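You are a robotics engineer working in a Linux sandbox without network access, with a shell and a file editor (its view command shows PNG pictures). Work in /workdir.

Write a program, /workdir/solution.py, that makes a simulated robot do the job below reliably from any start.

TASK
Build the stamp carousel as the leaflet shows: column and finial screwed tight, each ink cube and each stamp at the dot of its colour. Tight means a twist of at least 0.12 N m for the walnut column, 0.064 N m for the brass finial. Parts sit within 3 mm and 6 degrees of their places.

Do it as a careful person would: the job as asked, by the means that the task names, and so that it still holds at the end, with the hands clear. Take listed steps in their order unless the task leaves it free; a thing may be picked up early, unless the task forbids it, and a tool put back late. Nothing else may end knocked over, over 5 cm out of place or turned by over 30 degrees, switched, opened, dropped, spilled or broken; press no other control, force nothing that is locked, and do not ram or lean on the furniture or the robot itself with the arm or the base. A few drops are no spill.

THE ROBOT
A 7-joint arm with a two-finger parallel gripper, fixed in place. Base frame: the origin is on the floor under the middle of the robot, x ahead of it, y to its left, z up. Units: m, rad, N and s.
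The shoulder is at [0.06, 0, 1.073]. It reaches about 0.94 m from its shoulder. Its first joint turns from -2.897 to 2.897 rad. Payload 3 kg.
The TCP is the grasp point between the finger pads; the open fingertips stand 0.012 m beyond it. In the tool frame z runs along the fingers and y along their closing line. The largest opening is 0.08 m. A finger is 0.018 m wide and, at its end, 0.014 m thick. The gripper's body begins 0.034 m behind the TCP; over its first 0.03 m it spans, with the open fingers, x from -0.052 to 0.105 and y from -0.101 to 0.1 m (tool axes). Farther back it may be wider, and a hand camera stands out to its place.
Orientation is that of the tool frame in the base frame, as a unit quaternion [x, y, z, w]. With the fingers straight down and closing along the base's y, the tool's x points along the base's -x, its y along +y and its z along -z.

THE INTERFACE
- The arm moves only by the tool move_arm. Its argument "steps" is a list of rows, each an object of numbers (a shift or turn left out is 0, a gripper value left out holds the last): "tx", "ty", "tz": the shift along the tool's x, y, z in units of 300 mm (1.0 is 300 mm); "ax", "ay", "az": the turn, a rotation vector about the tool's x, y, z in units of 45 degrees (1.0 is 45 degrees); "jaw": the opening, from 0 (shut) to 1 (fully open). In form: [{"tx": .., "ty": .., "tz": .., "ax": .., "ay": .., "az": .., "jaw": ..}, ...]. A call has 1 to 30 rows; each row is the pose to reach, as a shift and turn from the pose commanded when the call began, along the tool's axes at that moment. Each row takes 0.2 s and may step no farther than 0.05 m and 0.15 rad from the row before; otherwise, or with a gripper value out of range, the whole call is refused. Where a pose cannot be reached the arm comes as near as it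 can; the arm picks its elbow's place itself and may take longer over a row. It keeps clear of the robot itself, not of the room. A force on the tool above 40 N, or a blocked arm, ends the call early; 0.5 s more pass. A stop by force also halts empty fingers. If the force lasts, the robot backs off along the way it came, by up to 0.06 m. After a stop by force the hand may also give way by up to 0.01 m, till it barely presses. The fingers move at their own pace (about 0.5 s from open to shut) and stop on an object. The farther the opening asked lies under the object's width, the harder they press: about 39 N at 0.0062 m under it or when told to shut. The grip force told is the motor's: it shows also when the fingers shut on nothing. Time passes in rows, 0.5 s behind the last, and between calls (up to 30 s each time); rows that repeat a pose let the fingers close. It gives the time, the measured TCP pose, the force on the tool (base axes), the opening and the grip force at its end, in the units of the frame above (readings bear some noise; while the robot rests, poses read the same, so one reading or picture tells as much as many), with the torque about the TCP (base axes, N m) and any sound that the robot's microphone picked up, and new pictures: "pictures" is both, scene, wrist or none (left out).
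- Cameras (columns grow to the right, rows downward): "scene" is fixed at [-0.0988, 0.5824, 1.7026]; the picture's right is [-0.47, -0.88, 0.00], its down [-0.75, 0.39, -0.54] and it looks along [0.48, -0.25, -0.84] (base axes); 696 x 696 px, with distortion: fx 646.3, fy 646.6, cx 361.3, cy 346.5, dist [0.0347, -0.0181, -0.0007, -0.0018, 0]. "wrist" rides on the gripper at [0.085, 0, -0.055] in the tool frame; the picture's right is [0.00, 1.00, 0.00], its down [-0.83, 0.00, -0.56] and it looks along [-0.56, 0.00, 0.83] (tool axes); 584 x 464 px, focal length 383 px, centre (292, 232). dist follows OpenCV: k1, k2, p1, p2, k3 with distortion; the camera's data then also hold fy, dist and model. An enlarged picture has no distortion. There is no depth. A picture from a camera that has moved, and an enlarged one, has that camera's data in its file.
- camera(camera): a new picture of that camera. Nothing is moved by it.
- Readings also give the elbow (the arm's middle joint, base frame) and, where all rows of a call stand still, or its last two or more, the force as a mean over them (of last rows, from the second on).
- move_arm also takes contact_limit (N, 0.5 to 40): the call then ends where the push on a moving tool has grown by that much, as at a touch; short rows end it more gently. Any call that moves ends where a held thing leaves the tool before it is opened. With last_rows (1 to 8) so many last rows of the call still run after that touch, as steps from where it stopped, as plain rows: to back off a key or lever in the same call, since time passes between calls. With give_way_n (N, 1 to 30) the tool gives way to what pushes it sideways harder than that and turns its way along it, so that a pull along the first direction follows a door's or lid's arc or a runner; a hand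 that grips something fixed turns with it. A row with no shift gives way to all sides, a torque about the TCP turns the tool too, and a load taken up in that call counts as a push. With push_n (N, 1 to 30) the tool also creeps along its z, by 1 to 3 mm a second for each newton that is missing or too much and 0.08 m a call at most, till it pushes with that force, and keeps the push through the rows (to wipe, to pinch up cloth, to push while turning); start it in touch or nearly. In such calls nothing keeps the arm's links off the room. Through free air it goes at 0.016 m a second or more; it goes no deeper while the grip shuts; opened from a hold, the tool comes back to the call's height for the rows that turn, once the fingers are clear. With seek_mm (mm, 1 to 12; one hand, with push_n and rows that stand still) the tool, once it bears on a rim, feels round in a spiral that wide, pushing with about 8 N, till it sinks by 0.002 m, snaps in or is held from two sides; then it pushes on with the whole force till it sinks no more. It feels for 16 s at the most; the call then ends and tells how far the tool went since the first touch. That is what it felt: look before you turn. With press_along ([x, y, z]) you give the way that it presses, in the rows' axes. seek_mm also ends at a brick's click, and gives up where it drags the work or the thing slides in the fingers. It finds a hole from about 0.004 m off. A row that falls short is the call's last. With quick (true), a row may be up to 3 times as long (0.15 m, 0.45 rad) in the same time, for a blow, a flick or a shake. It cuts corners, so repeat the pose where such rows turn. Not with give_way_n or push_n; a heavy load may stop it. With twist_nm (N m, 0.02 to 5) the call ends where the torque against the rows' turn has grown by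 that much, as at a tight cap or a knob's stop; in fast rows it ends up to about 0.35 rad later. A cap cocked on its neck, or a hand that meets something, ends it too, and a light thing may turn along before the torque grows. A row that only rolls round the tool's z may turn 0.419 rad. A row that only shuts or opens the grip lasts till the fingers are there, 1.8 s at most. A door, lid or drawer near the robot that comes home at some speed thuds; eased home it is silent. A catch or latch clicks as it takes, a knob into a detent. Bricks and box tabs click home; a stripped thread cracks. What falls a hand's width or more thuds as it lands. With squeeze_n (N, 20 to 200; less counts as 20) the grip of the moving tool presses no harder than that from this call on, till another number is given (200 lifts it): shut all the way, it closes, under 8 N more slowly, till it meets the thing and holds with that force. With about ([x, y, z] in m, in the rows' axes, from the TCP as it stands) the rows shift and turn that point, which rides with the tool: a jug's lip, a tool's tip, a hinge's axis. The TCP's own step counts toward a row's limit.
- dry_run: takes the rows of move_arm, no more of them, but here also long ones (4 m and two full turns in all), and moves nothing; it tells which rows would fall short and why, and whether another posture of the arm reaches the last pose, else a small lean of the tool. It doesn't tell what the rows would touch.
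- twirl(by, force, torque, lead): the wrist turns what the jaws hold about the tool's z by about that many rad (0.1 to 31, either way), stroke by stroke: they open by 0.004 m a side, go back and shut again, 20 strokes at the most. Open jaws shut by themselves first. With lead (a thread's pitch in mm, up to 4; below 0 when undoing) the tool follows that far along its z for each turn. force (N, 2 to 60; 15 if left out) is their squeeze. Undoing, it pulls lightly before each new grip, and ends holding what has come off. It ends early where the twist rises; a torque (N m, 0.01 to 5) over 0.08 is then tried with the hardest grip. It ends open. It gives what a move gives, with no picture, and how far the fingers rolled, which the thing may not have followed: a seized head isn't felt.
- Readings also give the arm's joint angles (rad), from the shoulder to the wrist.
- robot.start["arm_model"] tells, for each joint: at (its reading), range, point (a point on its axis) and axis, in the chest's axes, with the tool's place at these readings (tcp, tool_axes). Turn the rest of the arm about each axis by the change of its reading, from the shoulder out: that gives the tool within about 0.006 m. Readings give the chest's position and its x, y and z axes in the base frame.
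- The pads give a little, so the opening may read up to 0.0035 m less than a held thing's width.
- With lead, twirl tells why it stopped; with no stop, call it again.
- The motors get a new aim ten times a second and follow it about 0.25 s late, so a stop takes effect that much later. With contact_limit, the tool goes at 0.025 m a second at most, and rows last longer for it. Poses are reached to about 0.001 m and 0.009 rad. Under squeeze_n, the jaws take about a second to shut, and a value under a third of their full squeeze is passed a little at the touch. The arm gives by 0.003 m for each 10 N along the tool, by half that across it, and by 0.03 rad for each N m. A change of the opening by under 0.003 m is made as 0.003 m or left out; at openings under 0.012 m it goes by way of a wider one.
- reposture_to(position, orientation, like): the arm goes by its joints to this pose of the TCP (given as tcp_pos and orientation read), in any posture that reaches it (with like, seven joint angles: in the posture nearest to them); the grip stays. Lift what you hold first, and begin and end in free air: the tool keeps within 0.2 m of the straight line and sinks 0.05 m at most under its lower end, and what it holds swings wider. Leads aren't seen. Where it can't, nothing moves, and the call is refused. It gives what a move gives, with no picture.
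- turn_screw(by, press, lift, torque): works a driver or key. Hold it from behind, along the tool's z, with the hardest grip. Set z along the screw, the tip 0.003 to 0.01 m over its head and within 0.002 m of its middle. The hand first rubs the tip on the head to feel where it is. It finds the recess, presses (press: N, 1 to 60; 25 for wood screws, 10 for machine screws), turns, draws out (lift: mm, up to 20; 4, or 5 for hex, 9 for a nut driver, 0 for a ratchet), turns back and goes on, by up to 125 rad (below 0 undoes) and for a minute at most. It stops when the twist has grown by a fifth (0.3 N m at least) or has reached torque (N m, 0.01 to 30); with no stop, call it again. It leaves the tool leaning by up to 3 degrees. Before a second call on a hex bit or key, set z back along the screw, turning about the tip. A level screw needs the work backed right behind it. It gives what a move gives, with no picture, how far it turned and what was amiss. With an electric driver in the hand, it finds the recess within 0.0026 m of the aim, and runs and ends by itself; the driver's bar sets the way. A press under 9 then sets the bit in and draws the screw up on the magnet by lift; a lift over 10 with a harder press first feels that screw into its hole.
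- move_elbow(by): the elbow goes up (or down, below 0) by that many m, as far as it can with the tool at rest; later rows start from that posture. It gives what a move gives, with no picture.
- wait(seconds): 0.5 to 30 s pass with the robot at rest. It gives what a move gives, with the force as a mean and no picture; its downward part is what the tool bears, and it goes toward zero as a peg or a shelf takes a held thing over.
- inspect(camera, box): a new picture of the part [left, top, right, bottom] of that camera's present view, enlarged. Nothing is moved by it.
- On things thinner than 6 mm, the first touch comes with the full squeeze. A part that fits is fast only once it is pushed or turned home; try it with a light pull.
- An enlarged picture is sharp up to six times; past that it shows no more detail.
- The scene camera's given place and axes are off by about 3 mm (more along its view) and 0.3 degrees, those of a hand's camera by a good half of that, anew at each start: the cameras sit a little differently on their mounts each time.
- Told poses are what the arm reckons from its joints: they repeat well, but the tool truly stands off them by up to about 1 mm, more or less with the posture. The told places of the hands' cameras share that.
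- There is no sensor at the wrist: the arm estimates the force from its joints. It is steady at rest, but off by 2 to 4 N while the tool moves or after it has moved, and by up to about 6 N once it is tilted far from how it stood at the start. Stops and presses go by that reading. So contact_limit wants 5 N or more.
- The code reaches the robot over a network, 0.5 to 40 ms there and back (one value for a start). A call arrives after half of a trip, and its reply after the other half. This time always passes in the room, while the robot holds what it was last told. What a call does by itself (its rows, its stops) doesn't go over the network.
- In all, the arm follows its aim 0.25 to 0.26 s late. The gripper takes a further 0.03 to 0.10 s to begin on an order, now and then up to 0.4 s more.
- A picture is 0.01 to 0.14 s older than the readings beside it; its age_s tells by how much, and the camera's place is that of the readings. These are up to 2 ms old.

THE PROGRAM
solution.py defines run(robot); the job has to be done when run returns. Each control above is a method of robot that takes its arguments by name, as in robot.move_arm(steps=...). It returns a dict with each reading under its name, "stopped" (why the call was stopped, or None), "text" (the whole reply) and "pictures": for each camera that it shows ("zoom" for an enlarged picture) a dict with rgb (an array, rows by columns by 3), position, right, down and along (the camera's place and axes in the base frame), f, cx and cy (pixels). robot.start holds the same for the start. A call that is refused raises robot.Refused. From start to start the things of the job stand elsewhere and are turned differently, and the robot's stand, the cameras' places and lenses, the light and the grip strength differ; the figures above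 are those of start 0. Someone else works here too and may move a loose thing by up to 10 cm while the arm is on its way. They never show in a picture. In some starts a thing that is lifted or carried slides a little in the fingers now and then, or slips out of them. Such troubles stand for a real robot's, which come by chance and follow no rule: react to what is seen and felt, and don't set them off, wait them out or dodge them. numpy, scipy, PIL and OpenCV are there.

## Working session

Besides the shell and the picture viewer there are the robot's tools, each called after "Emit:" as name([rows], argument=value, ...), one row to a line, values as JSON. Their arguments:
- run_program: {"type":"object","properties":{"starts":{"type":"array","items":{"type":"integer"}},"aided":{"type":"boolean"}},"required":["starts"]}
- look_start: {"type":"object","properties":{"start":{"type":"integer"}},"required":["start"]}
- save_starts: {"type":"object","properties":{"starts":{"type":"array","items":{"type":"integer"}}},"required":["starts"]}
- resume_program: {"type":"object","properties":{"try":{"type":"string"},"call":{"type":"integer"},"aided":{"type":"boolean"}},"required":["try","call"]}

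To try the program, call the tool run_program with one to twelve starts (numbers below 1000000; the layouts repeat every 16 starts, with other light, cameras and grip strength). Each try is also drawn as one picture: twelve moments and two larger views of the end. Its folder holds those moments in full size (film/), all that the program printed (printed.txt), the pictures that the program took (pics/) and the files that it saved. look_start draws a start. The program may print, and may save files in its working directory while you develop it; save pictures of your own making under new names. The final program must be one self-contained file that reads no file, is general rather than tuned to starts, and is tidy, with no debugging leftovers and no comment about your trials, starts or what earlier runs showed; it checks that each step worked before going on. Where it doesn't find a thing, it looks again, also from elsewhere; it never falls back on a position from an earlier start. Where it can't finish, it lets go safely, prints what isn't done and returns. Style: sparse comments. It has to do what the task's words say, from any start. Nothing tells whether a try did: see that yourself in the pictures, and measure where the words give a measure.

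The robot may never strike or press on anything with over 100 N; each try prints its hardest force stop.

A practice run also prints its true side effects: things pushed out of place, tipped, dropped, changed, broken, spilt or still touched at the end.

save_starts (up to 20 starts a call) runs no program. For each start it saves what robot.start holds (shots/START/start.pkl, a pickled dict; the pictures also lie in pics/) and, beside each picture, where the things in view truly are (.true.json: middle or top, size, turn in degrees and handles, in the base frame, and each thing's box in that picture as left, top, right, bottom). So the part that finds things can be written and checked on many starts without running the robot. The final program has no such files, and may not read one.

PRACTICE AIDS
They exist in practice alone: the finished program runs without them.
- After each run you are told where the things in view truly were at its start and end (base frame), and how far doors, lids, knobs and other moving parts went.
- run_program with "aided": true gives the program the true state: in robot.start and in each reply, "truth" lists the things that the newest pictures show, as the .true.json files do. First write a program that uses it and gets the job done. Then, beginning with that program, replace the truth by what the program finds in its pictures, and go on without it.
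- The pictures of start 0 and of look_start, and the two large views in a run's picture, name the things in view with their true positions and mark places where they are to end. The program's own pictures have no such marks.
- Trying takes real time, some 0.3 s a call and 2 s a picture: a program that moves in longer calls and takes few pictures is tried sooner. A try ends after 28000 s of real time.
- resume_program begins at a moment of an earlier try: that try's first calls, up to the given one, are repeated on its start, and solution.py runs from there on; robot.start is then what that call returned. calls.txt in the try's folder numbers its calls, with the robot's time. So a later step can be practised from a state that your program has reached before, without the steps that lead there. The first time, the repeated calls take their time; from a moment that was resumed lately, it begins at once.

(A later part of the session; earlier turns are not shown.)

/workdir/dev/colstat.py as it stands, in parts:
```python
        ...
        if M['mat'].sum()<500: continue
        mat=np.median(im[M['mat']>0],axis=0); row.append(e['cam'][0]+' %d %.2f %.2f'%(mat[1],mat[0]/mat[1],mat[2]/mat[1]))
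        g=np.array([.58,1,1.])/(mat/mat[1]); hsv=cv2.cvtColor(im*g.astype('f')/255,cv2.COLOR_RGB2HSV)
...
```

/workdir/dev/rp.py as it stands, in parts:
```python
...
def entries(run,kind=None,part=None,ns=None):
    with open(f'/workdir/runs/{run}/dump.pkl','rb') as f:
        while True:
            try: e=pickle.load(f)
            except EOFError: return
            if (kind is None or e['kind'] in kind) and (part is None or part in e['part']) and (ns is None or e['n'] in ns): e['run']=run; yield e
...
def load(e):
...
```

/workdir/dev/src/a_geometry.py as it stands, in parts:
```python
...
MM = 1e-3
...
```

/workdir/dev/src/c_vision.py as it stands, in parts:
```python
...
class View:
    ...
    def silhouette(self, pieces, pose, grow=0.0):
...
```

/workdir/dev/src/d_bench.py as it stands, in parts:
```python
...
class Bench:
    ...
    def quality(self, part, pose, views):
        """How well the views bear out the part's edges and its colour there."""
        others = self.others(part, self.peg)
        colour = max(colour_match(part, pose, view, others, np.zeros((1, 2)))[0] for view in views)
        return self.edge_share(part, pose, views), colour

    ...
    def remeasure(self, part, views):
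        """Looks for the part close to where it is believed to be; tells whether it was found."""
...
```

```bash
cd /workdir/dev; cat src/f_worker.py
```

```text
# ---------------------------------------------------------------- looking, picking and carrying

SLIDING = np.array([0.2 * MM, 0.3 * MM, 3 * MM, 0.005, 0.004, 0.03])
PIVOTING = np.array([2 * MM, 0.3 * MM, 3 * MM, 0.02, 0.1, 0.02])
MOUNT_SLACK = np.array([2 * MM, 2 * MM, 2 * MM, 0.004, 0.004, 0.004])
WHOLE_BOARD = (-0.27, 0, 0.27)


class Worker:
    def __init__(self, robot):
        self.robot = robot
        self.arm = Arm(robot)
        self.bench = Bench(self.arm.chain.shoulder)
        self.planner = Planner(self.bench, self.arm)
        pictures = robot.start["pictures"]
        self.wrist, self.scene = (Camera(name, np.array(pictures[name]["rgb"].shape[1::-1]))
                                  for name in ("wrist", "scene"))
        self.lens = View(pictures["wrist"], self.wrist)
        self.mount = self.arm.pose.inverse() @ self.lens.told
        self.held = self.grasp = self.in_hand = None
        self.lost = set()

    @property
    def load(self):
        return self.held and (self.held, self.in_hand)

    def look(self, point=None, radius=None):
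        """A picture from the hand; enlarged, if a point is given."""
        if point is None:
            picture = self.robot.camera(camera="wrist")["pictures"]["wrist"]
        else:
            size, local = self.wrist.size, (self.arm.pose @ self.mount).local(point)
            half = np.round(size * np.clip(radius * self.lens.f / local[2] / size[1], 1 / 12, 1 / 2))
            centre = np.round(np.clip(local[:2] / local[2] * self.lens.f + self.lens.centre, half, size - half))
            box = [int(value) for value in (*(centre - half), *(centre + half))]
            picture = self.robot.inspect(camera="wrist", box=box)["pictures"]["zoom"]
        if self.held:
            self.held.pose = self.arm.pose @ self.in_hand
        return View(picture, self.wrist, (finger_shape(self.arm.opening).pieces, self.arm.pose))

    def look_at(self, part):
        return self.look(part.middle, part.shape.radius + 14 * MM)

    def overview(self):
        reply = self.robot.inspect(camera="scene", box=[0, 0, *map(int, self.scene.size)])
        return View(reply["pictures"]["zoom"], self.scene)

    def viewpoint(self, point, yaw, slants, distance):
        """A tool pose from which the camera looks at the point, at the first of the slants that can be had."""
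        for slant in slants:
            R = tool_down(yaw) @ turn(Y * (angle_between(self.mount.axis, Z) - slant))
            tool = Pose(point - R @ (self.mount.axis * distance + self.mount.p), R)
            if self.planner.can_stand(tool, self.arm.opening, 20 * MM, self.load):
                return tool
        return None

    def perch(self, point):
        """A tool pose at the point with the fingers down, turned as little from the present one as can be."""
        yaw = lean_and_yaw(self.arm.pose.R)[1]
        for more in sorted(np.arange(-5, 6) * 0.6, key=abs):
            if self.planner.can_stand(Pose(point, tool_down(yaw + more)), self.arm.opening):
                return Pose(point, tool_down(yaw + more))
        raise Trouble("there is no place to look from")

    def check(self, stopped=None):
        """Raises if the load has gone, or if the arm was stopped."""
        if self.held and (self.arm.opening < self.grasp.width - 6 * MM or self.arm.grip < 3):
            part, self.held = self.held, None
            part.pose = None
            self.lost.add(part)
            raise Trouble(f"the {part.name} slipped out of the fingers")
        if stopped:
            raise Trouble(stopped)

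    def travel(self, goal, onward=None):
        """Goes to the goal, in a posture that allows it to go straight on to another pose."""
        legs = self.planner.route(goal, self.load, 1.7 if self.held else 0.9, onward)
        if not legs:
            self.unwind(goal)
            legs = self.planner.route(goal, self.load, 1.7, onward)
        if not legs:
            self.planner.barred += [goal, onward or goal]
            raise Trouble("the arm finds no way to its goal")
        legs[-1] += [goal] * STANDING_ROWS
        for leg in legs:
            self.check(self.arm.follow(leg))

    def unwind(self, goal):
        """Brings the arm back to its plain posture, high over the bench and turned toward the goal."""
        arm, chain, z = self.arm, self.arm.chain, self.bench.board.p[2] + 0.3
        here, there = chain.bearing(arm.pose.p), chain.bearing(goal.p)
        bearing = here + np.clip(wrap(there - here), -0.7, 0.7)
        roll = np.clip(wrap(lean_and_yaw(goal.R)[1] - there - HANDY_YAW), -2, 2)
        x, y, _ = chain.shoulder + 0.52 * level(bearing)
        arm.move(arm.pose + Z * max(z - arm.pose.p[2], 0))
        self.check(arm.reposture(Pose([x, y, z], tool_down(bearing + HANDY_YAW + roll))))

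    # ------------------------------------------------------------ finding things

    def sweep(self, along, out=-0.04, yaw=0.0, distance=0.42):
        """Pictures of the bench from above, at places along the board."""
        board, views = self.bench.board, []
        points = [board.place(np.array([x, out, 0])) for x in along]
        if norm(points[-1] - self.arm.pose.p) < norm(points[0] - self.arm.pose.p):
            points.reverse()
        for point in points:
            tools = (self.viewpoint(point, board.yaw - np.pi / 2 + yaw + more, (0.3, 0.45, 0.6, 0.15, 0.75), distance)
                     for more in (0, 0.6, -0.6, 1.2, -1.2))
            tool = next((tool for tool in tools if tool), None)
            if tool:
                self.travel(tool)
                views.append(self.look())
        return views

    def survey(self):
        bench = self.bench
        self.arm.set_jaws(Arm.FULL_OPENING)
        self.scene.balance(self.overview())
        bench.map_board([self.overview()])
        views = self.sweep(WHOLE_BOARD)
        self.wrist.balance(views[len(views) // 2])
        views = [View(view.picture, self.wrist, view.fingers) for view in views]
        poses = [pose for view, z in itertools.product(views, bench.board.p[2] + np.arange(-8, 9) * 4 * MM)
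                 for pose in poses_from_dots(view, FOOT_DOTS, z)[:1]]
        if not bench.accept(bench.foot, bench.best_of(bench.foot, poses, views, shift_grid(2 * MM, 2 * MM)), 0.3):
            raise Trouble("the foot is not in view")
        bench.map_board(views + [self.overview()], bench.foot.pose.p[2])
        self.lost = {part for part in bench.parts[1:] if not bench.search(part, views, 0.4)}
        for part in bench.parts:
            if part in self.lost:
                with contextlib.suppress(Trouble):
                    self.find(part)
        self.calibrate()
        bench.map_board(views + [self.overview()], bench.foot.pose.p[2])
        for part in bench.loose():
            part.pose = bench.settle(part, part.pose, views)
        if bench.column.pose and rest_of(bench.column.pose) == UPRIGHT:
            bench.peg.pose = bench.column.pose
        bench.foot.placed = True

    def take_stock(self):
        """Looks anew where the carousel and the loose parts are."""
        bench, views = self.bench, self.sweep(WHOLE_BOARD)
        for part in [bench.wheel, bench.foot, *bench.parts[2:]]:
            if views and (part is bench.top_base or not part.placed) and not bench.is_covered(part):
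                found = part.pose and bench.remeasure(part, views) or bench.search(part, views)
                (self.lost.discard if found else self.lost.add)(part)

    def calibrate(self):
        """Learns how the camera sits on the hand, from pictures of the foot taken all round."""
        foot, views = self.bench.foot, []
        centre = foot.pose.p + Z * FOOT_TOP
        for yaw, slant in ((1.7, 0.6), (2.4, 0.2), (3.1, 0.6), (3.9, 0.9), (4.6, 0.6), (5.3, 0.2), (6.0, 0.6)):
            tools = (self.viewpoint(centre, self.arm.chain.bearing(centre) + yaw, [slant], distance)
                     for distance in (0.23, 0.28, 0.33))
            tool = next((tool for tool in tools if tool), None)
            if tool:
                self.travel(tool)
                views.append(self.look())
        others = self.bench.others(foot)
        pose = fit(foot.shape, foot.pose, views, others, LEVEL, reaches=(6, 5, 4, 3, 2, 1.2, 0.7), mount_slack=MOUNT_SLACK)
        if len(views) < 3 or min(edge_match(foot.shape, pose, view, others)[0] for view in views) < 0.4:
            self.wrist.correction = Pose(np.zeros(3))
            raise Trouble("the pictures of the foot disagree")
        foot.pose = pose

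    def find(self, part):
        """Looks for a part from here, and then from farther and farther afield."""
        self.lost.add(part)
        looks = ((0.55, lambda: [self.look()]),
                 (0.35, lambda: self.sweep(WHOLE_BOARD)),
                 (0.3, lambda: self.sweep((-0.42, -0.14, 0.14, 0.42), 0.06, 0.9, 0.36)),
                 (0.3, lambda: self.sweep((-0.42, -0.14, 0.14, 0.42), -0.1, -0.9, 0.36)),
                 (0.25, lambda: [self.overview()]))
        for least, look in looks:
            views = look()
            if views and self.bench.search(part, views, least):
                self.lost.discard(part)
                return
        raise Trouble(f"the {part.name} is nowhere to be seen")

    def look_twice(self, tool, take):
        """Pictures from another side, and then from the tool pose itself."""
        planner, views = self.planner, []
        sides = [tool.turned(tool.axis * angle, tool.p) for angle in np.outer((2.3, 1.7, 1.1, 0.6), (1, -1)).flat]
        sides += [tool + (0.04 * Z + 0.07 * level(k * np.pi / 3)) for k in range(6)]
        side = next((pose for pose in sides if planner.can_stand(pose, self.arm.opening)), None)
        for pose in (side, tool) if side else (tool,):
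            self.travel(pose)
            views.append(take())
        return views

    # ------------------------------------------------------------ handling things

    def choose_grasp(self, part, liking=None):
        """A grasp, and the rest to set the part down in; no rest, if it can be fitted from that grasp."""
        grasp = self.planner.straight_grasp(part, liking)
        return (grasp, None) if grasp else self.planner.removal(part)

    def fetch(self, part, just_move=False):
        """Takes the part by its proper grip, after standing it up or bringing it nearer if need be."""
        bench, moved = self.bench, []
        if self.held:
            raise Trouble(f"the {self.held.name} is still in the hand")
        for _ in range(12):
            if part in self.lost:
                self.find(part)
            grasp, rest = self.choose_grasp(part)
            if not grasp:
                moved.append(self.make_room(part, moved))
                continue
            self.arm.set_jaws(Arm.FULL_OPENING)
            before = part.middle
            if not bench.remeasure(part, self.look_twice(grasp.hover, lambda: self.look_at(part))):
                self.find(part)
                continue
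            grasp, rest = self.planner.removal(part) if just_move else self.choose_grasp(part, grasp)
            if not grasp or norm(part.middle - before) > 8 * MM:
                continue
            self.take(part, grasp)
            if rest is None:
                return
            self.put_aside(rest)
            if just_move:
                return
        raise Trouble(f"the {part.name} cannot be taken")

    def make_room(self, part, moved):
        """Moves one more neighbour out of the way, and returns it."""
        neighbours = [other for other in self.bench.loose()
                      if other not in (part, *moved) and norm(other.middle - part.middle) < other.shape.radius + 0.1]
        for other in sorted(neighbours, key=lambda other: norm(other.middle - part.middle)):
            if self.planner.removal(other)[0]:
                self.fetch(other, just_move=True)
                return other
        self.lost.add(part)
        raise Trouble(f"the hand cannot get at the {part.name}")

    def take(self, part, grasp):
        arm = self.arm
        arm.set_jaws(grasp.opening)
        self.travel(grasp.hover, grasp.tool)
        if not arm.creep(grasp.tool, limit=8, shift=5 * MM):
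            self.check(arm.settle(grasp.tool))
        elif norm(arm.pose.p - grasp.tool.p) < 3 * MM:
            self.check(arm.move(arm.pose + Z * 2 * MM))
        else:
            raise Trouble(f"the fingers met something on their way to the {part.name}")
        miss = arm.pose.inverse() @ grasp.tool  # the closing fingers undo it across the pads
        in_hand = Pose(miss.p * (X + Z), turn(turn_vector(miss.R) * Y)) @ grasp.hand.inverse()
        arm.set_jaws(0)
        if not -4.5 * MM < arm.opening - grasp.width < 1.5 * MM:
            self.lost.add(part)
            raise Trouble(f"the fingers did not close on the {part.name}")
        self.held, self.grasp, self.in_hand = part, grasp, in_hand
        part.placed = False
        if self.bench.hangs(part):
            self.check(arm.creep(arm.pose + Z * STAMP_LIFT))
            self.check(arm.creep(arm.pose + unit((part.pose.p - self.bench.wheel.pose.p) * [1, 1, 0]) * 0.045))
        self.check(arm.move(arm.pose + Z * 22 * MM, shift=8 * MM))

    def measure_load(self):
        """Finds how the part sits in the fingers now: it may have slid down, spun or even pivoted."""
        part, tool = self.held, self.arm.pose
        part.pose = tool @ self.in_hand
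        view = self.look_at(part)
        grip, jaw_axis = tool @ Pose(Z * GRIP_DEPTH), tool.R[:, 1]
        down = unit(jaw_axis * jaw_axis[2] - Z)

        def fits_from(slides, turns, slack, doubt):
            for slide, vector in itertools.product(slides, turns):
                pose = (part.pose + down * slide * MM).turned(vector, grip.p)
                pose = fit(part.shape, pose, [view], [], slack, grip, reaches=(2, 1.2, 0.7, 0.5))
                yield edge_match(part.shape, pose, view, [])[0] - doubt - 0.004 * abs(slide), pose

        spins = np.arange(-5, 6) * 0.05 if part is self.bench.wheel else [0]
        fits = list(fits_from((0, 3, 6, 9, -3), np.outer(spins, tool.axis), SLIDING, 0))
        if max(score for score, _ in fits) < 0.65:
            fits += fits_from((0, 4, 8), np.outer(np.arange(-5, 6) * 0.08, jaw_axis), PIVOTING, 0.1)
        score, pose = max(fits, key=lambda entry: entry[0])
        if score < 0.3:
            raise Trouble(f"the {part.name} is not as expected in the fingers")
        part.pose, self.in_hand = pose, tool.inverse() @ pose

    def carrying(self, point, yaw):
        """The tool pose, of that yaw, at which the load stands upright on the point."""
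        R = tool_down(yaw)
        R = turn(swing(R @ self.in_hand.axis, Z)) @ R
        return Pose(point - R @ self.in_hand.p, R)

    def lower(self, tool, force=6):
        """Goes down to the tool pose till the load touches; tells how far above that pose it did."""
        touched = self.arm.creep(tool + -Z * 9 * MM, force)
        self.check(None if touched else f"nothing bears the {self.held.name} where it should")
        return self.arm.pose.p[2] - tool.p[2]

    def release(self):
        part, self.held = self.held, None
        part.pose = self.arm.pose @ self.in_hand
        self.arm.set_jaws(self.grasp.opening)

    def withdraw(self, distance=HOVER):
        self.check(self.arm.move(self.arm.pose + -distance * self.arm.pose.axis, shift=0.02))

    def place_to_put(self, rest, spots):
        """A tool pose at which to let the load go, if possible one that the arm can get to as it is."""
        tools, best = self.planner.set_downs(self.held, self.in_hand.inverse(), rest, self.grasp.opening, spots), None
        for tool in itertools.islice(tools, 10):
            if self.planner.route(tool + Z * 20 * MM, self.load, 1.7, tool):
                return tool
            best = best or tool
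        if not best:
            raise Trouble(f"there is no place to put the {self.held.name}")
        return best

    def put_aside(self, rest):
        part = self.held
        part.pose = self.arm.pose @ self.in_hand
        spots = self.planner.free_spots(part)
        tool = self.place_to_put(rest, spots)
        self.travel(tool + Z * 20 * MM, tool)
        with contextlib.suppress(Trouble):
            self.measure_load()
            tool = self.place_to_put(rest, sorted(spots, key=lambda spot: norm(spot - part.middle)))
        if not self.arm.pose.is_near(tool + Z * 20 * MM, 15 * MM, 0.2):
            self.travel(tool + Z * 20 * MM, tool)
        self.check(self.arm.move(tool + Z * 12 * MM, shift=0.01))
        self.lower(tool)
        self.release()
        self.withdraw()
        yaw = heading(part.pose.axis) if rest == ON_SIDE else part.pose.yaw
        part.pose = part.resting(rest, yaw, self.bench.ground(part.middle))
```

```bash
cd /workdir/dev; cat src/g_job.py; cat rp.py chk.py ed.py kin.sh
```

```text
# ---------------------------------------------------------------- the job

THREADS = {  # pitch in mm, twist to tighten with, height of the TCP on the part while tightening
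    "column": (1.25, 0.2, 97 * MM), "finial": (1.0, 0.12, 15 * MM)}
THREAD_LENGTH = 5.5 * MM
PROBES = sorted(block(range(-2, 3), range(-2, 3), [0]) * MM, key=lambda p: np.hypot(p[0] - 0.1 * MM, 1.3 * p[1]))[:19]


class Job(Worker):
    def home(self, part):
        """Where the part belongs."""
        foot, wheel = self.bench.foot.pose, self.bench.wheel.pose
        if part.kind == "cube":
            return foot @ Pose(FOOT_DOTS[part.colour] * [1, 1, 0] + Z * RECESS_FLOOR)
        if part.kind == "stamp":
            out = heading(WHEEL_DOTS[part.colour])
            return wheel @ Pose(level(out) * STAMP_RADIUS + Z * (WHEEL_DISC - KNOB_UNDERSIDE), turn(Z * out))
        if part.kind == "wheel":
            return foot @ Pose(Z * (FOOT_TOP + COLUMN_SHOULDER), turn(Z * np.pi / 2))
        if part.kind == "finial":
            return wheel @ Pose(Z * (FINIAL_SEAT - COLUMN_SHOULDER))
        return foot @ Pose(Z * FOOT_TOP)

    def is_home(self, part, leeway=1):
        if part in self.lost:
            return False
        home = self.home(part)
        miss = (part.middle - home.place(part.shape.middle)) / leeway
        twist = wrap(part.pose.yaw - home.yaw, np.pi / 2) if part.kind == "cube" else 0
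        play = 4.5 * MM if part.kind == "stamp" else 2.3 * MM
        return norm(miss[:2]) < 2.3 * MM and abs(miss[2]) < play and max(part.pose.tilt, abs(twist)) < 0.08 * leeway

    def confirm(self, *parts):
        """Looks from two sides which of the parts are at home; tells whether all are."""
        bench = self.bench
        middle = np.mean([self.home(part).place(part.shape.middle) for part in parts], axis=0)
        height = parts[0].shape.middle[2] + (0.08 if len(parts) == 1 else 0.13)
        views = self.look_twice(self.perch(middle + Z * height), self.look)
        if bench.wheel.placed and not bench.remeasure(bench.wheel, views):
            raise Trouble("the wheel is not where it was")
        for part in parts:
            part.placed = False
            if not bench.remeasure(part, views):
                self.lost.add(part)
            elif self.is_home(part, leeway=1 if len(parts) == 1 else 1.3):
                part.pose = Pose(self.home(part).p, turn(Z * part.pose.yaw))
                part.placed = True
        return all(part.placed for part in parts)

    def fitting_yaw(self, part, liking=None):
        """A yaw of the tool at which it can take the load home."""
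        home, planner = self.home(part), self.planner
        twist = -heading(tool_down(0) @ self.in_hand.R[:, 0])
        if part.kind == "cube":
            yaws = sorted(home.yaw + twist + np.arange(4) * np.pi / 2,
                          key=lambda yaw: planner.awkwardness(self.carrying(home.p, yaw)))
        elif part.kind == "stamp":
            yaws = home.yaw + np.array([0, 0.35, -0.35, 0.7, -0.7, np.pi])
        elif part.kind == "wheel":
            yaws = home.yaw + twist + np.array([0, 0.3, -0.3, 0.6, -0.6, 0.9, -0.9])
        else:
            yaws = self.arm.chain.bearing(home.p) + HANDY_YAW + np.array([0.7, 0, 1.4, -0.7])
        if liking is not None:
            yaws = sorted(yaws, key=lambda yaw: abs(wrap(yaw - liking)) > 0.15)
        for margin, yaw in itertools.product((8 * MM, 3 * MM), yaws):
            tool = self.carrying(home.p, yaw)
            if planner.can_work(tool, Z * HOVER, self.grasp.opening, margin, self.bench.fitted(), self.load):
                return yaw
        raise Trouble(f"the hand cannot get to the place of the {part.name}")

    def approach(self, part, offset):
        """Brings the load near its place and looks at both; returns the tool's yaw for fitting it."""
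        bench, yaw = self.bench, self.fitting_yaw(part)
        for _ in range(3):
            before, liking = self.home(part).p, yaw
            self.travel(self.carrying(before + offset, yaw), self.carrying(before, yaw))
            self.measure_load()
            if angle_between(self.in_hand.axis, -Z) > 0.15:
                raise Trouble(f"the {part.name} has turned in the fingers")
            if part is not bench.wheel:
                base, views = bench.top_base, [self.look()]
                if not (bench.remeasure(base, views) or bench.search(base, views)):
                    raise Trouble(f"the {base.name} is not where it was")
            yaw = self.fitting_yaw(part, liking)
            if norm(self.home(part).p - before) < 8 * MM and abs(wrap(yaw - liking)) < 0.2:
                return yaw
        raise Trouble(f"the {part.name} does not keep still")

    def insert(self, part, yaw, seat, rim, force=6, is_in=lambda: True):
        """Lowers the load past a rim to a seat (heights over its home); where it is caught, tries a little aside."""
        arm = self.arm
        for shift in PROBES:
            tool = self.carrying(self.home(part).p + tool_down(yaw) @ shift + Z * seat, yaw)
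            above = tool + Z * (rim - seat + 4 * MM)
            self.check(arm.move(above, shift=0.01))
            self.check(arm.settle(above))
            if self.lower(tool, force=force) < 2 * MM and is_in():
                return
            self.check(arm.move(above, shift=0.01))
            self.measure_load()
        raise Trouble(f"the {part.name} does not go in")

    def seat_cube(self, cube):
        yaw = self.approach(cube, Z * 45 * MM)
        self.insert(cube, yaw, 0, FOOT_TOP - RECESS_FLOOR)

    def mount_wheel(self, wheel):
        rim = COLUMN_TOP - COLUMN_SHOULDER
        yaw = self.approach(wheel, Z * (rim + 20 * MM))
        self.insert(wheel, yaw, 0, rim, force=10)

    def catch_thread(self):
        """Gives the load a first part of a turn; tells whether it then withstands a light pull."""
        arm, part = self.arm, self.held
        pose, lead = arm.pose, THREADS[part.kind][0] * MM / (2 * np.pi)
        axis = pose.place(self.in_hand.p)
        self.check(arm.follow([pose.turned(-Z * a, axis) + -Z * a * lead for a in np.arange(1, 17) * 0.125]))
        turned = arm.pose
        if not arm.creep(turned + Z * 6 * MM, shift=1 * MM):
            return False
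        self.check(arm.move(turned))
        return True

    def start_thread(self, part):
        yaw = self.approach(part, Z * 40 * MM)
        self.insert(part, yaw, THREAD_LENGTH, 12 * MM, force=8, is_in=self.catch_thread)

    def tighten(self, part):
        arm = self.arm
        lead, torque, grip_height = THREADS[part.kind]
        home = self.home(part).p
        height, firm = np.clip(part.pose.p[2] - home[2], 0, THREAD_LENGTH), 0
        for _ in range(12):
            tool = Pose(home + Z * (height + grip_height), tool_down(arm.chain.bearing(home) + HANDY_YAW + 1))
            arm.set_jaws(42 * MM)
            self.travel(tool)
            self.check(arm.settle(tool))
            rolled, tight = arm.twirl(10, lead, torque)
            height = max(height - rolled / (2 * np.pi) * lead * MM, 0)
            firm = firm + 1 if tight else 0
            if firm >= 2 and rolled < 0.4:
                arm.set_jaws(42 * MM)
                part.pose = Pose(home)
                return
        raise Trouble(f"the {part.name} does not get tight")

    def hang_stamp(self, stamp):
        arm = self.arm
        entry = self.home(stamp).R[:, 0] * 44 * MM + Z * STAMP_LIFT
        for _ in range(3):
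            yaw = self.approach(stamp, entry)
            tool = self.carrying(self.home(stamp).p, yaw)
            self.check(arm.move(tool + entry, shift=0.015))
            self.check(arm.settle(tool + entry))
            if not arm.creep(tool + Z * STAMP_LIFT, shift=4 * MM):
                self.check(arm.settle(tool + Z * STAMP_LIFT))
                self.lower(tool, force=5)
                return
            self.check()
            self.check(arm.move(tool + entry, shift=0.01))
        raise Trouble(f"the {stamp.name} does not go into its notch")

    def install(self, part):
        if self.bench.top_base in self.lost:
            self.find(self.bench.top_base)
        if part.kind in THREADS:
            if not self.is_home(part, leeway=3):
                self.fetch(part)
                self.start_thread(part)
                self.release()
            self.tighten(part)
        elif self.is_home(part, leeway=3) and self.confirm(part):
            return
        else:
            self.fetch(part)
            {"cube": self.seat_cube, "wheel": self.mount_wheel, "stamp": self.hang_stamp}[part.kind](part)
            self.release()
        self.withdraw()
        if not self.confirm(part):
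            raise Trouble(f"the {part.name} is not in its place")

    def is_on_thread(self):
        if not self.held or self.held.kind not in THREADS:
            return False
        return norm(self.arm.pose.place(self.in_hand.p) - self.home(self.held).p) < THREAD_LENGTH + 2 * MM

    def free_hand(self):
        """Sets down what is held, and rises."""
        arm = self.arm
        if self.is_on_thread():
            self.release()
        for rest in (UPRIGHT, ON_SIDE, UPSIDE_DOWN):
            with contextlib.suppress(Trouble, self.robot.Refused):
                self.check()
                if self.held:
                    self.put_aside(rest)
        if self.held:
            spot = self.planner.free_spots(self.held)[0]
            self.travel(Pose(spot + Z * 0.15, tool_down(arm.chain.bearing(spot) + HANDY_YAW)))
            arm.creep(arm.pose + -Z * 0.15, shift=5 * MM)
            self.lost.add(self.held)
            self.release()
        arm.set_jaws(arm.opening + JAW_ROOM)
        arm.move(arm.pose + -0.05 * arm.pose.axis, shift=0.015)
        arm.set_jaws(Arm.FULL_OPENING)

    def attempt(self, step, *arguments, tries=6):
        """Runs a step till it works; after each mishap the hand is freed and the bench is looked over."""
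        self.planner.barred = []
        for n in range(tries):
            try:
                if n and self.bench.foot.placed:
                    self.free_hand()
                    self.take_stock()
                step(*arguments)
                return True
            except (Trouble, self.robot.Refused) as trouble:
                print(f"Mishap: {trouble}")
        with contextlib.suppress(Trouble, self.robot.Refused):
            self.free_hand()
        return False

    def complete(self, parts):
        """Installs a group of parts, and makes sure that none was disturbed by the later ones."""
        for again in range(3):
            if again:
                self.attempt(self.confirm, *parts, tries=2)
            missing = [part for part in parts if not part.placed]
            if not all([self.attempt(self.install, part) for part in missing]):
                return False
            if len(parts) == 1 or not missing:
                break
        return True

    def build(self):
        """Returns the parts that are not in their places."""
        bench = self.bench
        if self.attempt(self.survey):
            self.complete(bench.cubes)
            if all(self.complete([part]) for part in (bench.column, bench.wheel, bench.finial)):
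                self.complete(bench.stamps)
            self.attempt(self.sweep, [0], tries=2)
        return [part.name for part in bench.parts[1:] if not part.placed]


def run(robot):
    missing = Job(robot).build()
    print("Not in place: " + ", ".join(missing) if missing else "The carousel is built.")
import sys,time,pickle,glob; sys.path[:0]=['/workdir/dev']
from core import *; from mont import *
from PIL import Image
np.set_printoptions(precision=1,suppress=True,linewidth=160)
def P(x): return x and Pose(*x)
def entries(run,kind=None,part=None,ns=None):
    with open(f'/workdir/runs/{run}/dump.pkl','rb') as f:
        while True:
            try: e=pickle.load(f)
            except EOFError: return
            if (kind is None or e['kind'] in kind) and (part is None or part in e['part']) and (ns is None or e['n'] in ns): e['run']=run; yield e
import functools
@functools.cache
def files(run):
    calls=[int(l.split()[0]) for l in open(f'/workdir/runs/{run}/calls.txt') if l.split()[-1] in('camera','inspect')]
    fs=sorted(glob.glob(f'/workdir/runs/{run}/pics/*.png'),key=lambda f:int(f.split('/')[-1].split('_')[0]))[2:]
    assert len(fs)==len(calls),(len(fs),len(calls))
    return dict(zip(calls,fs))
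def load(e):
    B=Bench(e['shoulder']); B.board=P(e['board'])
    for p in B.parts+[B.peg,B.leaflet]:
        if p.name in e['parts']: p.pose,p.placed=P(e['parts'][p.name][0]),e['parts'][p.name][1]
    cams={}
    for n,(g,c) in e['cams'].items(): cams[n]=Camera(n,None); cams[n].gains=g; cams[n].correction=P(c)
    V=[]
    for v in e['views']:
        f=files(e['run'])[v['call']]
        V.append(View(dict(v,rgb=np.array(Image.open(f).convert('RGB'))),cams[v['cam']],v['fingers'] and (v['fingers'][0],P(v['fingers'][1]))))
    return B,next(p for p in B.parts if p.name==e['part']),V
def tru(T,part):
    for n,t in T.items():
        if n.split()[-1]==part.kind and (part.colour is None or n.split()[0]==part.colour): return t
def err(e,part,pose=None):
    t=tru(e['truth'],part); return t and ((pose or part.pose).place(part.shape.middle)-t['centre'])*1e3
def draw(view,items,others=(),k=1):
    im=cv2.resize(view.picture['rgb'],None,fx=k,fy=k,interpolation=cv2.INTER_CUBIC).copy()
    for shape,pose in items:
        Q,_,_=outline(view,shape,pose,others)
        for x,y in (view.project(Q)+.5)*k-.5: cv2.circle(im,(int(round(x*8)),int(round(y*8))),6,(255,0,255),-1,cv2.LINE_AA,3)
    return im
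def ims(run,names,cols=2,size=(584,464)):
    out=[]
    for n in names:
        im=np.array(Image.open(glob.glob(f'/workdir/runs/{run}/v{n}*')[0]))
        out+=[im[:,i:i+584] for i in range(0,im.shape[1],584)]
    mont(out,cols,size,path='/workdir/dev/t.jpg')
if __name__=='__main__': ims(sys.argv[1],sys.argv[3:],int(sys.argv[2]),(584,464) if int(sys.argv[2])<3 else (420,334))
from rp import *
for run in sys.argv[1:]:
    T=list(entries(run))[-1]['truth']; w=T['notched wheel']; c=(np.array(w['centre'])+T['brass finial']['centre'])/2; out=[]
    E=np.array([turn(-Z*np.radians(w['yaw']+90-60*k))@(np.array(T[col+' flower stamp']['centre'])-c)*1e3-[60,0,0] for k,col in enumerate(WHEEL_DOTS)])
    L=open(f'/workdir/runs/{run}/log.txt').read()
    print(run,'rad',E[:,0],'tan',E[:,1],'tilts',max(T[col+' flower stamp']['tilt'] for col in WHEEL_DOTS),'lowers',L.count('lowered'),'dry',L.count('DRY'),'unw',L.count('UNWIND'),L.split()[-1])
def sub(path, old, new, count=1):
    p = '/workdir/dev/' + path
    s = open(p).read()
    assert s.count(old) >= 1, (path, old)
    assert count != 1 or s.count(old) == 1, (path, old, s.count(old))
    open(p, 'w').write(s.replace(old, new))
#!/bin/bash
cd /workdir/dev; export OMP_NUM_THREADS=1
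printf '%s\n' "$@" | xargs -P2 -I{} sh -c 'timeout ${T:-100} python3 t_kin.py {} || echo {} TIMEOUT' 2>&1 | sed -e 's/ stamp//g; s/ None//' | cut -c1-${W:-400}
```

```bash
cd /workdir; G='DRY|UNWIND|STEP' W=260 dev/lg 019_start7 | head -70; cd dev; python3 rp.py 019_start12 2 0097_REMFAIL_black 0178_REMFAIL_black
```

```text
 0 0.0 STEP survey
 43 51.7 STEP install black cube
 45 56.3 DRY would fall short: row 15, 16, 17 (row 15: joint 7 at its end (1 is at the shoulder); short by 0.003 m and 1.152 rad; another posture of the arm reache
 46 56.3 DRY would fall short: row 15, 16, 17 (row 15: joint 7 at its end (1 is at the shoulder); short by 0.003 m and 1.292 rad; another posture of the arm reache
 47 56.3 DRY would fall short: row 15, 16, 17 (row 15: joint 7 at its end (1 is at the shoulder); short by 0.003 m and 1.274 rad; another posture of the arm reache
 48 56.3 DRY would fall short: row 15, 16, 17, 18 (row 15: joint 2, 7 at its end (1 is at the shoulder); short by 0.003 m and 1.292 rad; another posture of the arm
 49 56.3 DRY would fall short: row 15, 16, 17, 18 (row 15: joint 2, 7 at its end (1 is at the shoulder); short by 0.002 m and 1.274 rad; another posture of the arm
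 50 56.3 DRY would fall short: row 15, 16, 17, 18 (row 15: joint 2, 7 at its end (1 is at the shoulder); short by 0.002 m and 1.274 rad; another posture of the arm
 51 56.3 DRY would fall short: row 16, 17, 18, 19 (row 16: joint 2, 7 at its end (1 is at the shoulder); short by 0.002 m and 1.134 rad; another posture of the arm
 51 56.3 UNWIND [0.7 0.8 0.8 1.7 -0.7 1. -2.5]
 101 126.0 STEP install blue cube
 130 166.3 DRY would fall short: row 15, 16, 17, 18, 19 (row 15: the arm would meet the robot's body; short by 0.0 m and 1.745 rad; another posture of the arm reache
 131 166.3 DRY would fall short: row 15, 16, 17, 18, 19 (row 15: the arm would meet the robot's body; short by 0.0 m and 1.763 rad; another posture of the arm reache
 132 166.3 DRY would fall short: row 15, 16, 17, 18, 19 (row 15: the arm would meet the robot's body; short by 0.0 m and 1.763 rad; another posture of the arm reache
 133 166.3 DRY would fall short: row 15, 16, 17, 18, 19, 20 (row 15: the arm would meet the robot's body; short by 0.0 m and 1.885 rad; another posture of the arm re
 134 166.3 DRY would fall short: row 15, 16, 17, 18, 19, 20 (row 15: the arm would meet the robot's body; short by 0.0 m and 1.885 rad; another posture of the arm re
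 135 166.3 DRY would fall short: row 15, 16, 17, 18, 19, 20 (row 15: the arm would meet the robot's body; short by 0.0 m and 1.885 rad; another posture of the arm re
 136 166.3 DRY would fall short: row 16, 17, 18, 19, 20, 21 (row 16: the arm would meet the robot's body; short by 0.0 m and 1.798 rad; another posture of the arm re
 136 166.3 UNWIND [1.8 0.7 -0.4 1.7 0.4 0.8 1.2]
 143 178.4 DRY would fall short: row 15, 16, 17, 18, 19 (row 15: joint 7 at its end (1 is at the shoulder); short by 0.0 m and 1.309 rad; another posture of the arm 
 144 178.4 DRY would fall short: row 15, 16, 17, 18, 19 (row 15: joint 7 at its end (1 is at the shoulder); short by 0.0 m and 1.309 rad; another posture of the arm 
 145 178.4 DRY would fall short: row 15, 16, 17, 18, 19 (row 15: joint 7 at its end (1 is at the shoulder); short by 0.0 m and 1.309 rad; another posture of the arm 
 146 178.4 DRY would fall short: row 15, 16, 17, 18, 19, 20 (row 15: joint 7 at its end (1 is at the shoulder); short by 0.001 m and 1.414 rad; another posture of th
 147 178.4 DRY would fall short: row 15, 16, 17, 18, 19, 20 (row 15: joint 7 at its end (1 is at the shoulder); short by 0.001 m and 1.431 rad; another posture of th
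 148 178.4 DRY would fall short: row 15, 16, 17, 18, 19, 20 (row 15: joint 7 at its end (1 is at the shoulder); short by 0.0 m and 1.414 rad; another posture of the 
 149 178.4 DRY would fall short: row 16, 17, 18, 19, 20, 21 (row 16: joint 7 at its end (1 is at the shoulder); short by 0.0 m and 1.309 rad; another posture of the 
 149 178.4 UNWIND [1.4 0.6 0. 1.7 -0. 0.8 -2.6]
 155 190.5 STEP install green cube
 226 282.4 STEP install red cube
 266 335.5 STEP confirm black cube blue cube green cube red cube
 275 348.2 STEP install walnut column
 313 429.1 DRY would fall short: row 15, 16, 17, 18 (row 15: the arm would meet the robot's body; short by 0.0 m and 2.496 rad; another posture of the arm reaches th
 314 429.1 DRY would fall short: row 15, 16, 17, 18, 19 (row 15: the arm would meet the robot's body; short by 0.0 m and 2.635 rad; another posture of the arm reache
 315 429.1 DRY would fall short: row 15, 16, 17, 18, 19 (row 15: the arm would meet the robot's body; short by 0.0 m and 2.653 rad; another posture of the arm reache
 316 429.1 DRY would fall short: row 15, 16, 17, 18, 19 (row 15: the arm would meet the robot's body; short by 0.0 m and 2.67 rad; another posture of the arm reaches
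 317 429.1 DRY would fall short: row 16, 17, 18, 19, 20 (row 16: the arm would meet the robot's body; short by 0.0 m and 2.548 rad; another posture of the arm reache
 318 429.1 DRY would fall short: row 16, 17, 18, 19, 20, 21 (row 16: the arm would meet the robot's body; short by 0.0 m and 2.705 rad; another posture of the arm re
 319 429.1 DRY would fall short: row 16, 17, 18, 19, 20, 21 (row 16: the arm would meet the robot's body; short by 0.0 m and 2.601 rad; another posture of the arm re
 319 429.1 UNWIND [1.4 0.5 0.1 2. -0. 0.7 2. ]
 331 477.5 DRY would fall short: row 15, 16, 17, 18 (row 15: the arm would meet the robot's body; short by 0.0 m and 2.496 rad; another posture of the arm reaches th
 332 477.5 DRY would fall short: row 16, 17, 18, 19 (row 16: the arm would meet the robot's body; short by 0.0 m and 2.409 rad; another posture of the arm reaches th
 333 477.5 DRY would fall short: row 16, 17, 18, 19 (row 16: the arm would meet the robot's body; short by 0.0 m and 2.426 rad; another posture of the arm reaches th
 334 477.5 DRY would fall short: row 16, 17, 18, 19 (row 16: the arm would meet the robot's body; short by 0.0 m and 2.426 rad; another posture of the arm reaches th
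 335 477.5 DRY would fall short: row 16, 17, 18, 19, 20 (row 16: the arm would meet the robot's body; short by 0.0 m and 2.566 rad; another posture of the arm reache
 336 477.5 DRY would fall short: row 17, 18, 19, 20, 21 (row 17: the arm would meet the robot's body; short by 0.0 m and 2.461 rad; another posture of the arm reache
 337 477.5 DRY would fall short: row 17, 18, 19, 20, 21 (row 17: the arm would meet the robot's body; short by 0.0 m and 2.478 rad; another posture of the arm reache
 337 477.5 UNWIND [1.5 0.5 -0.1 1.9 0.1 0.7 1.9]
 364 545.6 STEP install wheel
 400 603.0 STEP install brass finial
 402 605.7 DRY would fall short: row 14, 15, 16, 17, 18, 19, 20, 21, 22 (row 14: joint 7 at its end (1 is at the shoulder); short by 0.002 m and 1.833 rad; another p
 403 605.7 DRY would fall short: row 15, 16, 17, 18, 19, 20, 21, 22, 23 (row 15: joint 2, 7 at its end (1 is at the shoulder); short by 0.003 m and 1.728 rad; anothe
 404 605.7 DRY would fall short: row 15, 16, 17, 18, 19, 20, 21, 22, 23 (row 15: joint 2, 7 at its end (1 is at the shoulder); short by 0.003 m and 1.728 rad; anothe
 405 605.7 DRY would fall short: row 14, 15, 16, 17, 18, 19, 20, 21, 22, 23 (row 14: joint 7 at its end (1 is at the shoulder); short by 0.002 m and 1.833 rad; anoth
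 406 605.7 DRY would fall short: row 14, 15, 16, 17, 18, 19, 20, 21, 22, 23 (row 14: joint 7 at its end (1 is at the shoulder); short by 0.003 m and 1.833 rad; anoth
 407 605.7 DRY would fall short: row 14, 15, 16, 17, 18, 19, 20, 21, 22, 23 (row 14: joint 7 at its end (1 is at the shoulder); short by 0.002 m and 1.833 rad; anoth
 408 605.7 DRY would fall short: row 15, 16, 17, 18, 19, 20, 21, 22, 23, 24 (row 15: joint 2, 7 at its end (1 is at the shoulder); short by 0.002 m and 1.728 rad; an
 408 605.7 UNWIND [0.7 0.5 0.8 1.9 -0.4 1. -2.8]
 454 701.7 DRY would fall short: row 15, 16, 17, 18 (row 15: the arm would meet the robot's body; short by 0.0 m and 2.531 rad; another posture of the arm reaches th
 455 701.7 DRY would fall short: row 15, 16, 17, 18, 19 (row 15: the arm would meet the robot's body; short by 0.0 m and 2.67 rad; another posture of the arm reaches
 456 701.7 DRY would fall short: row 15, 16, 17, 18, 19 (row 15: the arm would meet the robot's body; short by 0.0 m and 2.688 rad; another posture of the arm reache
 457 701.7 DRY would fall short: row 15, 16, 17, 18, 19 (row 15: the arm would meet the robot's body; short by 0.0 m and 2.705 rad; another posture of the arm reache
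 458 701.7 DRY would fall short: row 16, 17, 18, 19, 20 (row 16: the arm would meet the robot's body; short by 0.0 m and 2.583 rad; another posture of the arm reache
 459 701.7 DRY would fall short: row 16, 17, 18, 19, 20, 21 (row 16: the arm would meet the robot's body; short by 0.0 m and 2.705 rad; another posture of the arm re
 460 701.7 DRY would fall short: row 17, 18, 19, 20, 21, 22 (row 17: the arm would meet the robot's body; short by 0.0 m and 2.601 rad; another posture of the arm re
 460 701.7 UNWIND [1.3 0.4 0.1 1.9 -0.1 0.8 2. ]
 472 749.5 DRY would fall short: row 15, 16, 17, 18 (row 15: the arm would meet the robot's body; short by 0.0 m and 2.531 rad; another posture of the arm reaches th
 473 749.5 DRY would fall short: row 16, 17, 18, 19 (row 16: the arm would meet the robot's body; short by 0.0 m and 2.426 rad; another posture of the arm reaches th
 474 749.5 DRY would fall short: row 16, 17, 18, 19 (row 16: the arm would meet the robot's body; short by 0.0 m and 2.443 rad; another posture of the arm reaches th
 475 749.5 DRY would fall short: row 16, 17, 18, 19 (row 16: the arm would meet the robot's body; short by 0.0 m and 2.443 rad; another posture of the arm reaches th
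 476 749.5 DRY would fall short: row 16, 17, 18, 19, 20 (row 16: the arm would meet the robot's body; short by 0.0 m and 2.583 rad; another posture of the arm reache
```

View /workdir/dev/t.jpg

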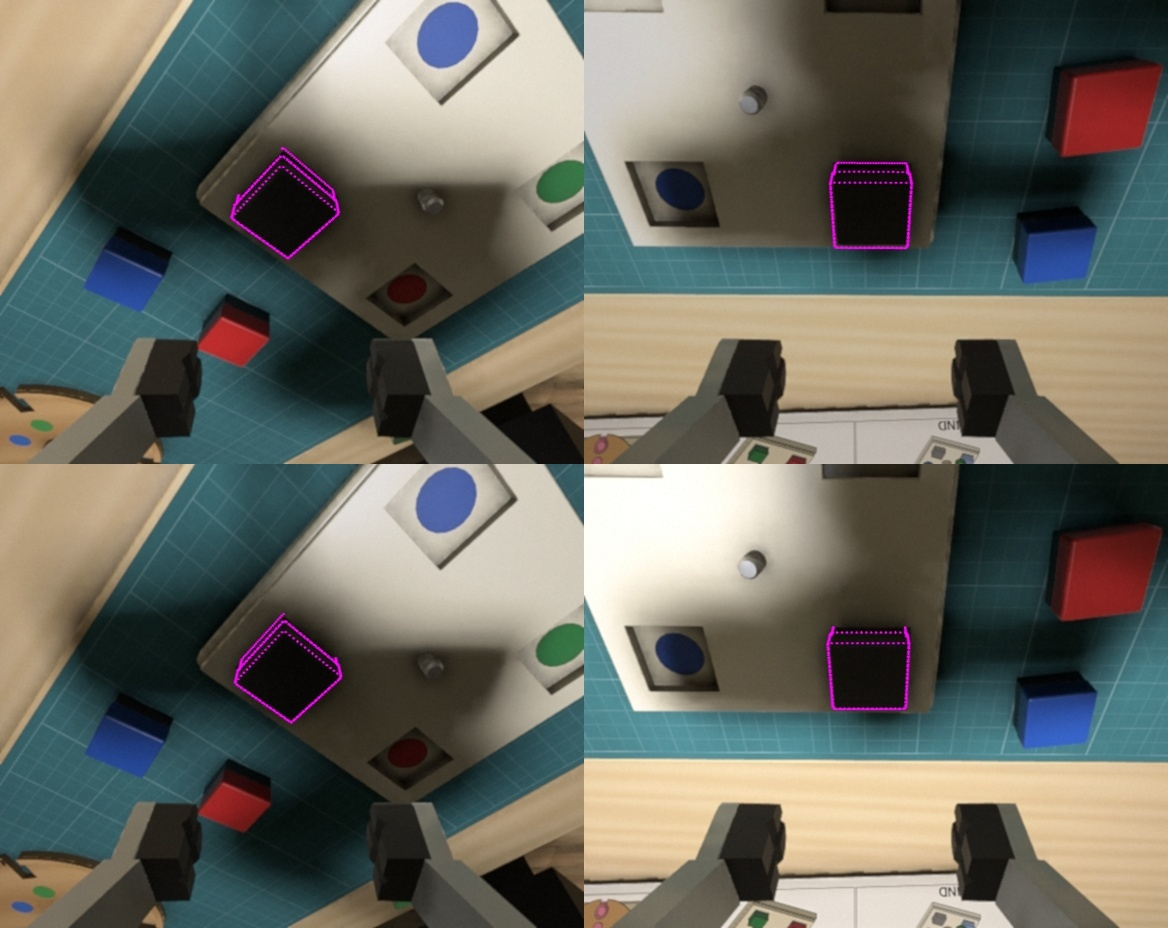

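```bash
cd /workdir/dev; cat > t_blk.py <<'E'
from rp import *
import glob
for run in sys.argv[1:]:
  for e in entries(run,('rem',),'black cube'):
    B,p,V=load(e)
    ok=B.remeasure(p,V)
    out=[]
    for v in V:
        ins=v.silhouette(p.coloured,p.pose); ar=v.silhouette(p.coloured,p.pose,5*MM)-ins
        ins=cv2.erode(ins,np.ones((5,5)))>0; ar=(ar>0)&(v.clear>.5)
        if ins.sum()==0: continue
        out.append('in rgb%s s%.2f b%.2f | ar rgb%s s%.2f b%.2f'%(np.median(v.rgb[ins],0).round(),np.median(v.saturation[ins]),np.median(v.brightness[ins]),np.median(v.rgb[ar],0).round(),np.median(v.saturation[ar]),np.median(v.brightness[ar])))
    print(run,e['n'],ok,'%.2f %.2f'%B.quality(p,p.pose,V),' || '.join(out).replace('. ',' '))
E
python3 t_blk.py 019_start{2,7,8,11,12,13} | sed 's/  */ /g'
```

```text
019_start2 53 True 0.71 0.69 in rgb[42 41 37.] s0.16 b0.56 | ar rgb[38 64 59.] s0.41 b0.83 || in rgb[34 31 25.] s0.26 b0.56 | ar rgb[29 50 46.] s0.42 b0.84
019_start2 85 True 0.68 -0.01 in rgb[21 20 16.] s0.27 b0.17 | ar rgb[63 59 45.] s0.32 b0.51 || in rgb[22 20 15.] s0.32 b0.17 | ar rgb[56 58 45.] s0.33 b0.48
019_start2 230 True 0.60 0.74 in rgb[26 24 20.] s0.25 b0.21 | ar rgb[66 74 58.] s0.29 b0.63 || in rgb[44 43 42.] s0.05 b0.37 | ar rgb[142 144 126.] s0.17 b1.25
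019_start7 61 True 0.70 0.47 in rgb[25 22 16.] s0.32 b0.33 | ar rgb[51 45 31.] s0.44 b0.73 || in rgb[49 47 43.] s0.12 b0.72 | ar rgb[62 60 45.] s0.42 b1.01
019_start7 101 True 0.62 -0.01 in rgb[16 14 10.] s0.36 b0.13 | ar rgb[51 47 35.] s0.35 b0.43 || in rgb[18 15 10.] s0.41 b0.14 | ar rgb[45 49 36.] s0.38 b0.43
019_start7 275 True 0.63 0.73 in rgb[20 17 13.] s0.34 b0.17 | ar rgb[55 66 52.] s0.31 b0.59 || in rgb[44 43 42.] s0.04 b0.37 | ar rgb[150 147 129.] s0.17 b1.26
019_start8 52 True 0.73 0.64 in rgb[33 34 30.] s0.15 b0.52 | ar rgb[32 54 49.] s0.43 b0.79 || in rgb[26 25 20.] s0.23 b0.49 | ar rgb[22 38 35.] s0.43 b0.74
019_start8 87 True 0.71 0.07 in rgb[13 12 10.] s0.28 b0.12 | ar rgb[43 42 32.] s0.31 b0.41 || in rgb[19 18 13.] s0.31 b0.14 | ar rgb[52 56 44.] s0.30 b0.41
019_start8 226 True 0.65 0.78 in rgb[24 23 20.] s0.19 b0.17 | ar rgb[63 75 60.] s0.27 b0.56 || in rgb[55 54 52.] s0.04 b0.40 | ar rgb[170 171 153.] s0.15 b1.25
019_start11 61 True 0.67 0.00 in rgb[13 12 8.] s0.36 b0.31 | ar rgb[12 24 19.] s0.44 b0.59 || in rgb[27 26 20.] s0.27 b0.66 | ar rgb[19 34 29.] s0.44 b0.83
019_start11 92 True 0.59 0.02 in rgb[11 10 7.] s0.35 b0.10 | ar rgb[45 43 32.] s0.35 b0.39 || in rgb[16 14 9.] s0.39 b0.12 | ar rgb[46 50 38.] s0.36 b0.40
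019_start11 261 True 0.63 0.79 in rgb[20 19 15.] s0.28 b0.14 | ar rgb[66 73 58.] s0.29 b0.52 || in rgb[57 56 55.] s0.02 b0.39 | ar rgb[189 188 169.] s0.15 b1.32
019_start12 52 True 0.65 0.09 in rgb[26 24 20.] s0.26 b0.54 | ar rgb[24 41 36.] s0.43 b0.85 || in rgb[40 37 28.] s0.28 b0.70 | ar rgb[30 49 43.] s0.41 b0.87
019_start12 97 False 0.46 -0.00 in rgb[12 10 8.] s0.34 b0.12 | ar rgb[40 37 28.] s0.35 b0.41 || in rgb[12 11 7.] s0.43 b0.12 | ar rgb[37 39 29.] s0.39 b0.39
019_start12 110 True 0.53 0.74 in rgb[66 64 62.] s0.05 b0.45 | ar rgb[195 194 169.] s0.14 b1.35 || in rgb[64 63 62.] s0.04 b0.52 | ar rgb[213 210 191.] s0.12 b1.73 || in rgb[57 55 52.] s0.07 b0.45 | ar rgb[204 207 188.] s0.11 b1.63
019_start12 118 False 0.33 0.00 in rgb[12 10 7.] s0.35 b0.13 | ar rgb[43 40 29.] s0.33 b0.46 || in rgb[17 14 10.] s0.39 b0.13 | ar rgb[43 43 32.] s0.36 b0.37
019_start12 138 True 0.63 0.02 in rgb[24 22 17.] s0.27 b0.26 | ar rgb[73 69 53.] s0.35 b0.80 || in rgb[22 20 14.] s0.33 b0.24 | ar rgb[66 69 51.] s0.36 b0.83
019_start12 178 False 0.50 -0.01 in rgb[9 8 6.] s0.34 b0.10 | ar rgb[37 33 24.] s0.37 b0.40 || in rgb[17 15 11.] s0.38 b0.13 | ar rgb[48 48 36.] s0.35 b0.39
019_start12 191 True 0.54 0.76 in rgb[63 61 59.] s0.06 b0.45 | ar rgb[164 161 145.] s0.13 b1.18 || in rgb[62 61 60.] s0.04 b0.52 | ar rgb[213 210 188.] s0.12 b1.78 || in rgb[63 61 57.] s0.06 b0.45 | ar rgb[202 204 184.] s0.13 b1.47
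019_start12 199 False 0.41 -0.01 in rgb[10 9 7.] s0.34 b0.11 | ar rgb[39 36 25.] s0.36 b0.43 || in rgb[16 14 9.] s0.40 b0.13 | ar rgb[44 46 34.] s0.36 b0.40
019_start12 219 True 0.63 0.03 in rgb[24 22 18.] s0.27 b0.26 | ar rgb[74 70 54.] s0.35 b0.81 || in rgb[23 21 16.] s0.33 b0.25 | ar rgb[69 71 53.] s0.36 b0.83
019_start12 255 True 0.58 -0.01 in rgb[10 9 7.] s0.35 b0.11 | ar rgb[37 34 25.] s0.38 b0.38 || in rgb[15 13 9.] s0.41 b0.12 | ar rgb[43 44 33.] s0.36 b0.40
019_start12 454 True 0.50 0.74 in rgb[20 18 13.] s0.31 b0.16 | ar rgb[55 63 49.] s0.31 b0.55 || in rgb[47 46 45.] s0.03 b0.39 | ar rgb[156 159 139.] s0.17 b1.33
019_start12 471 True 0.51 0.79 in rgb[19 17 13.] s0.31 b0.16 | ar rgb[56 65 51.] s0.31 b0.57 || in rgb[49 49 48.] s0.03 b0.39 | ar rgb[158 159 142.] s0.17 b1.26
019_start13 61 True 0.74 0.06 in rgb[17 16 11.] s0.38 b0.30 | ar rgb[34 60 58.] s0.43 b1.03 || in rgb[36 34 27.] s0.27 b0.49 | ar rgb[28 48 40.] s0.42 b0.64
019_start13 83 False 0.03 0.00 in rgb[ 94 161 162.] s0.42 b1.00 | ar rgb[ 95 163 163.] s0.42 b1.01 || in rgb[ 63 109 108.] s0.43 b0.73 | ar rgb[ 64 111 109.] s0.43 b0.73
019_start13 92 True 0.69 0.07 in rgb[21 19 13.] s0.37 b0.53 | ar rgb[53 92 90.] s0.43 b2.31 || in rgb[42 39 30.] s0.30 b0.70 | ar rgb[33 55 45.] s0.40 b0.92
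019_start13 117 True 0.72 -0.01 in rgb[12 10 7.] s0.43 b0.10 | ar rgb[47 43 32.] s0.36 b0.40 || in rgb[16 14 9.] s0.44 b0.12 | ar rgb[47 49 36.] s0.36 b0.40
019_start13 268 True 0.66 0.77 in rgb[20 18 13.] s0.37 b0.15 | ar rgb[59 66 49.] s0.33 b0.52 || in rgb[60 59 57.] s0.04 b0.39 | ar rgb[193 195 173.] s0.15 b1.29
```

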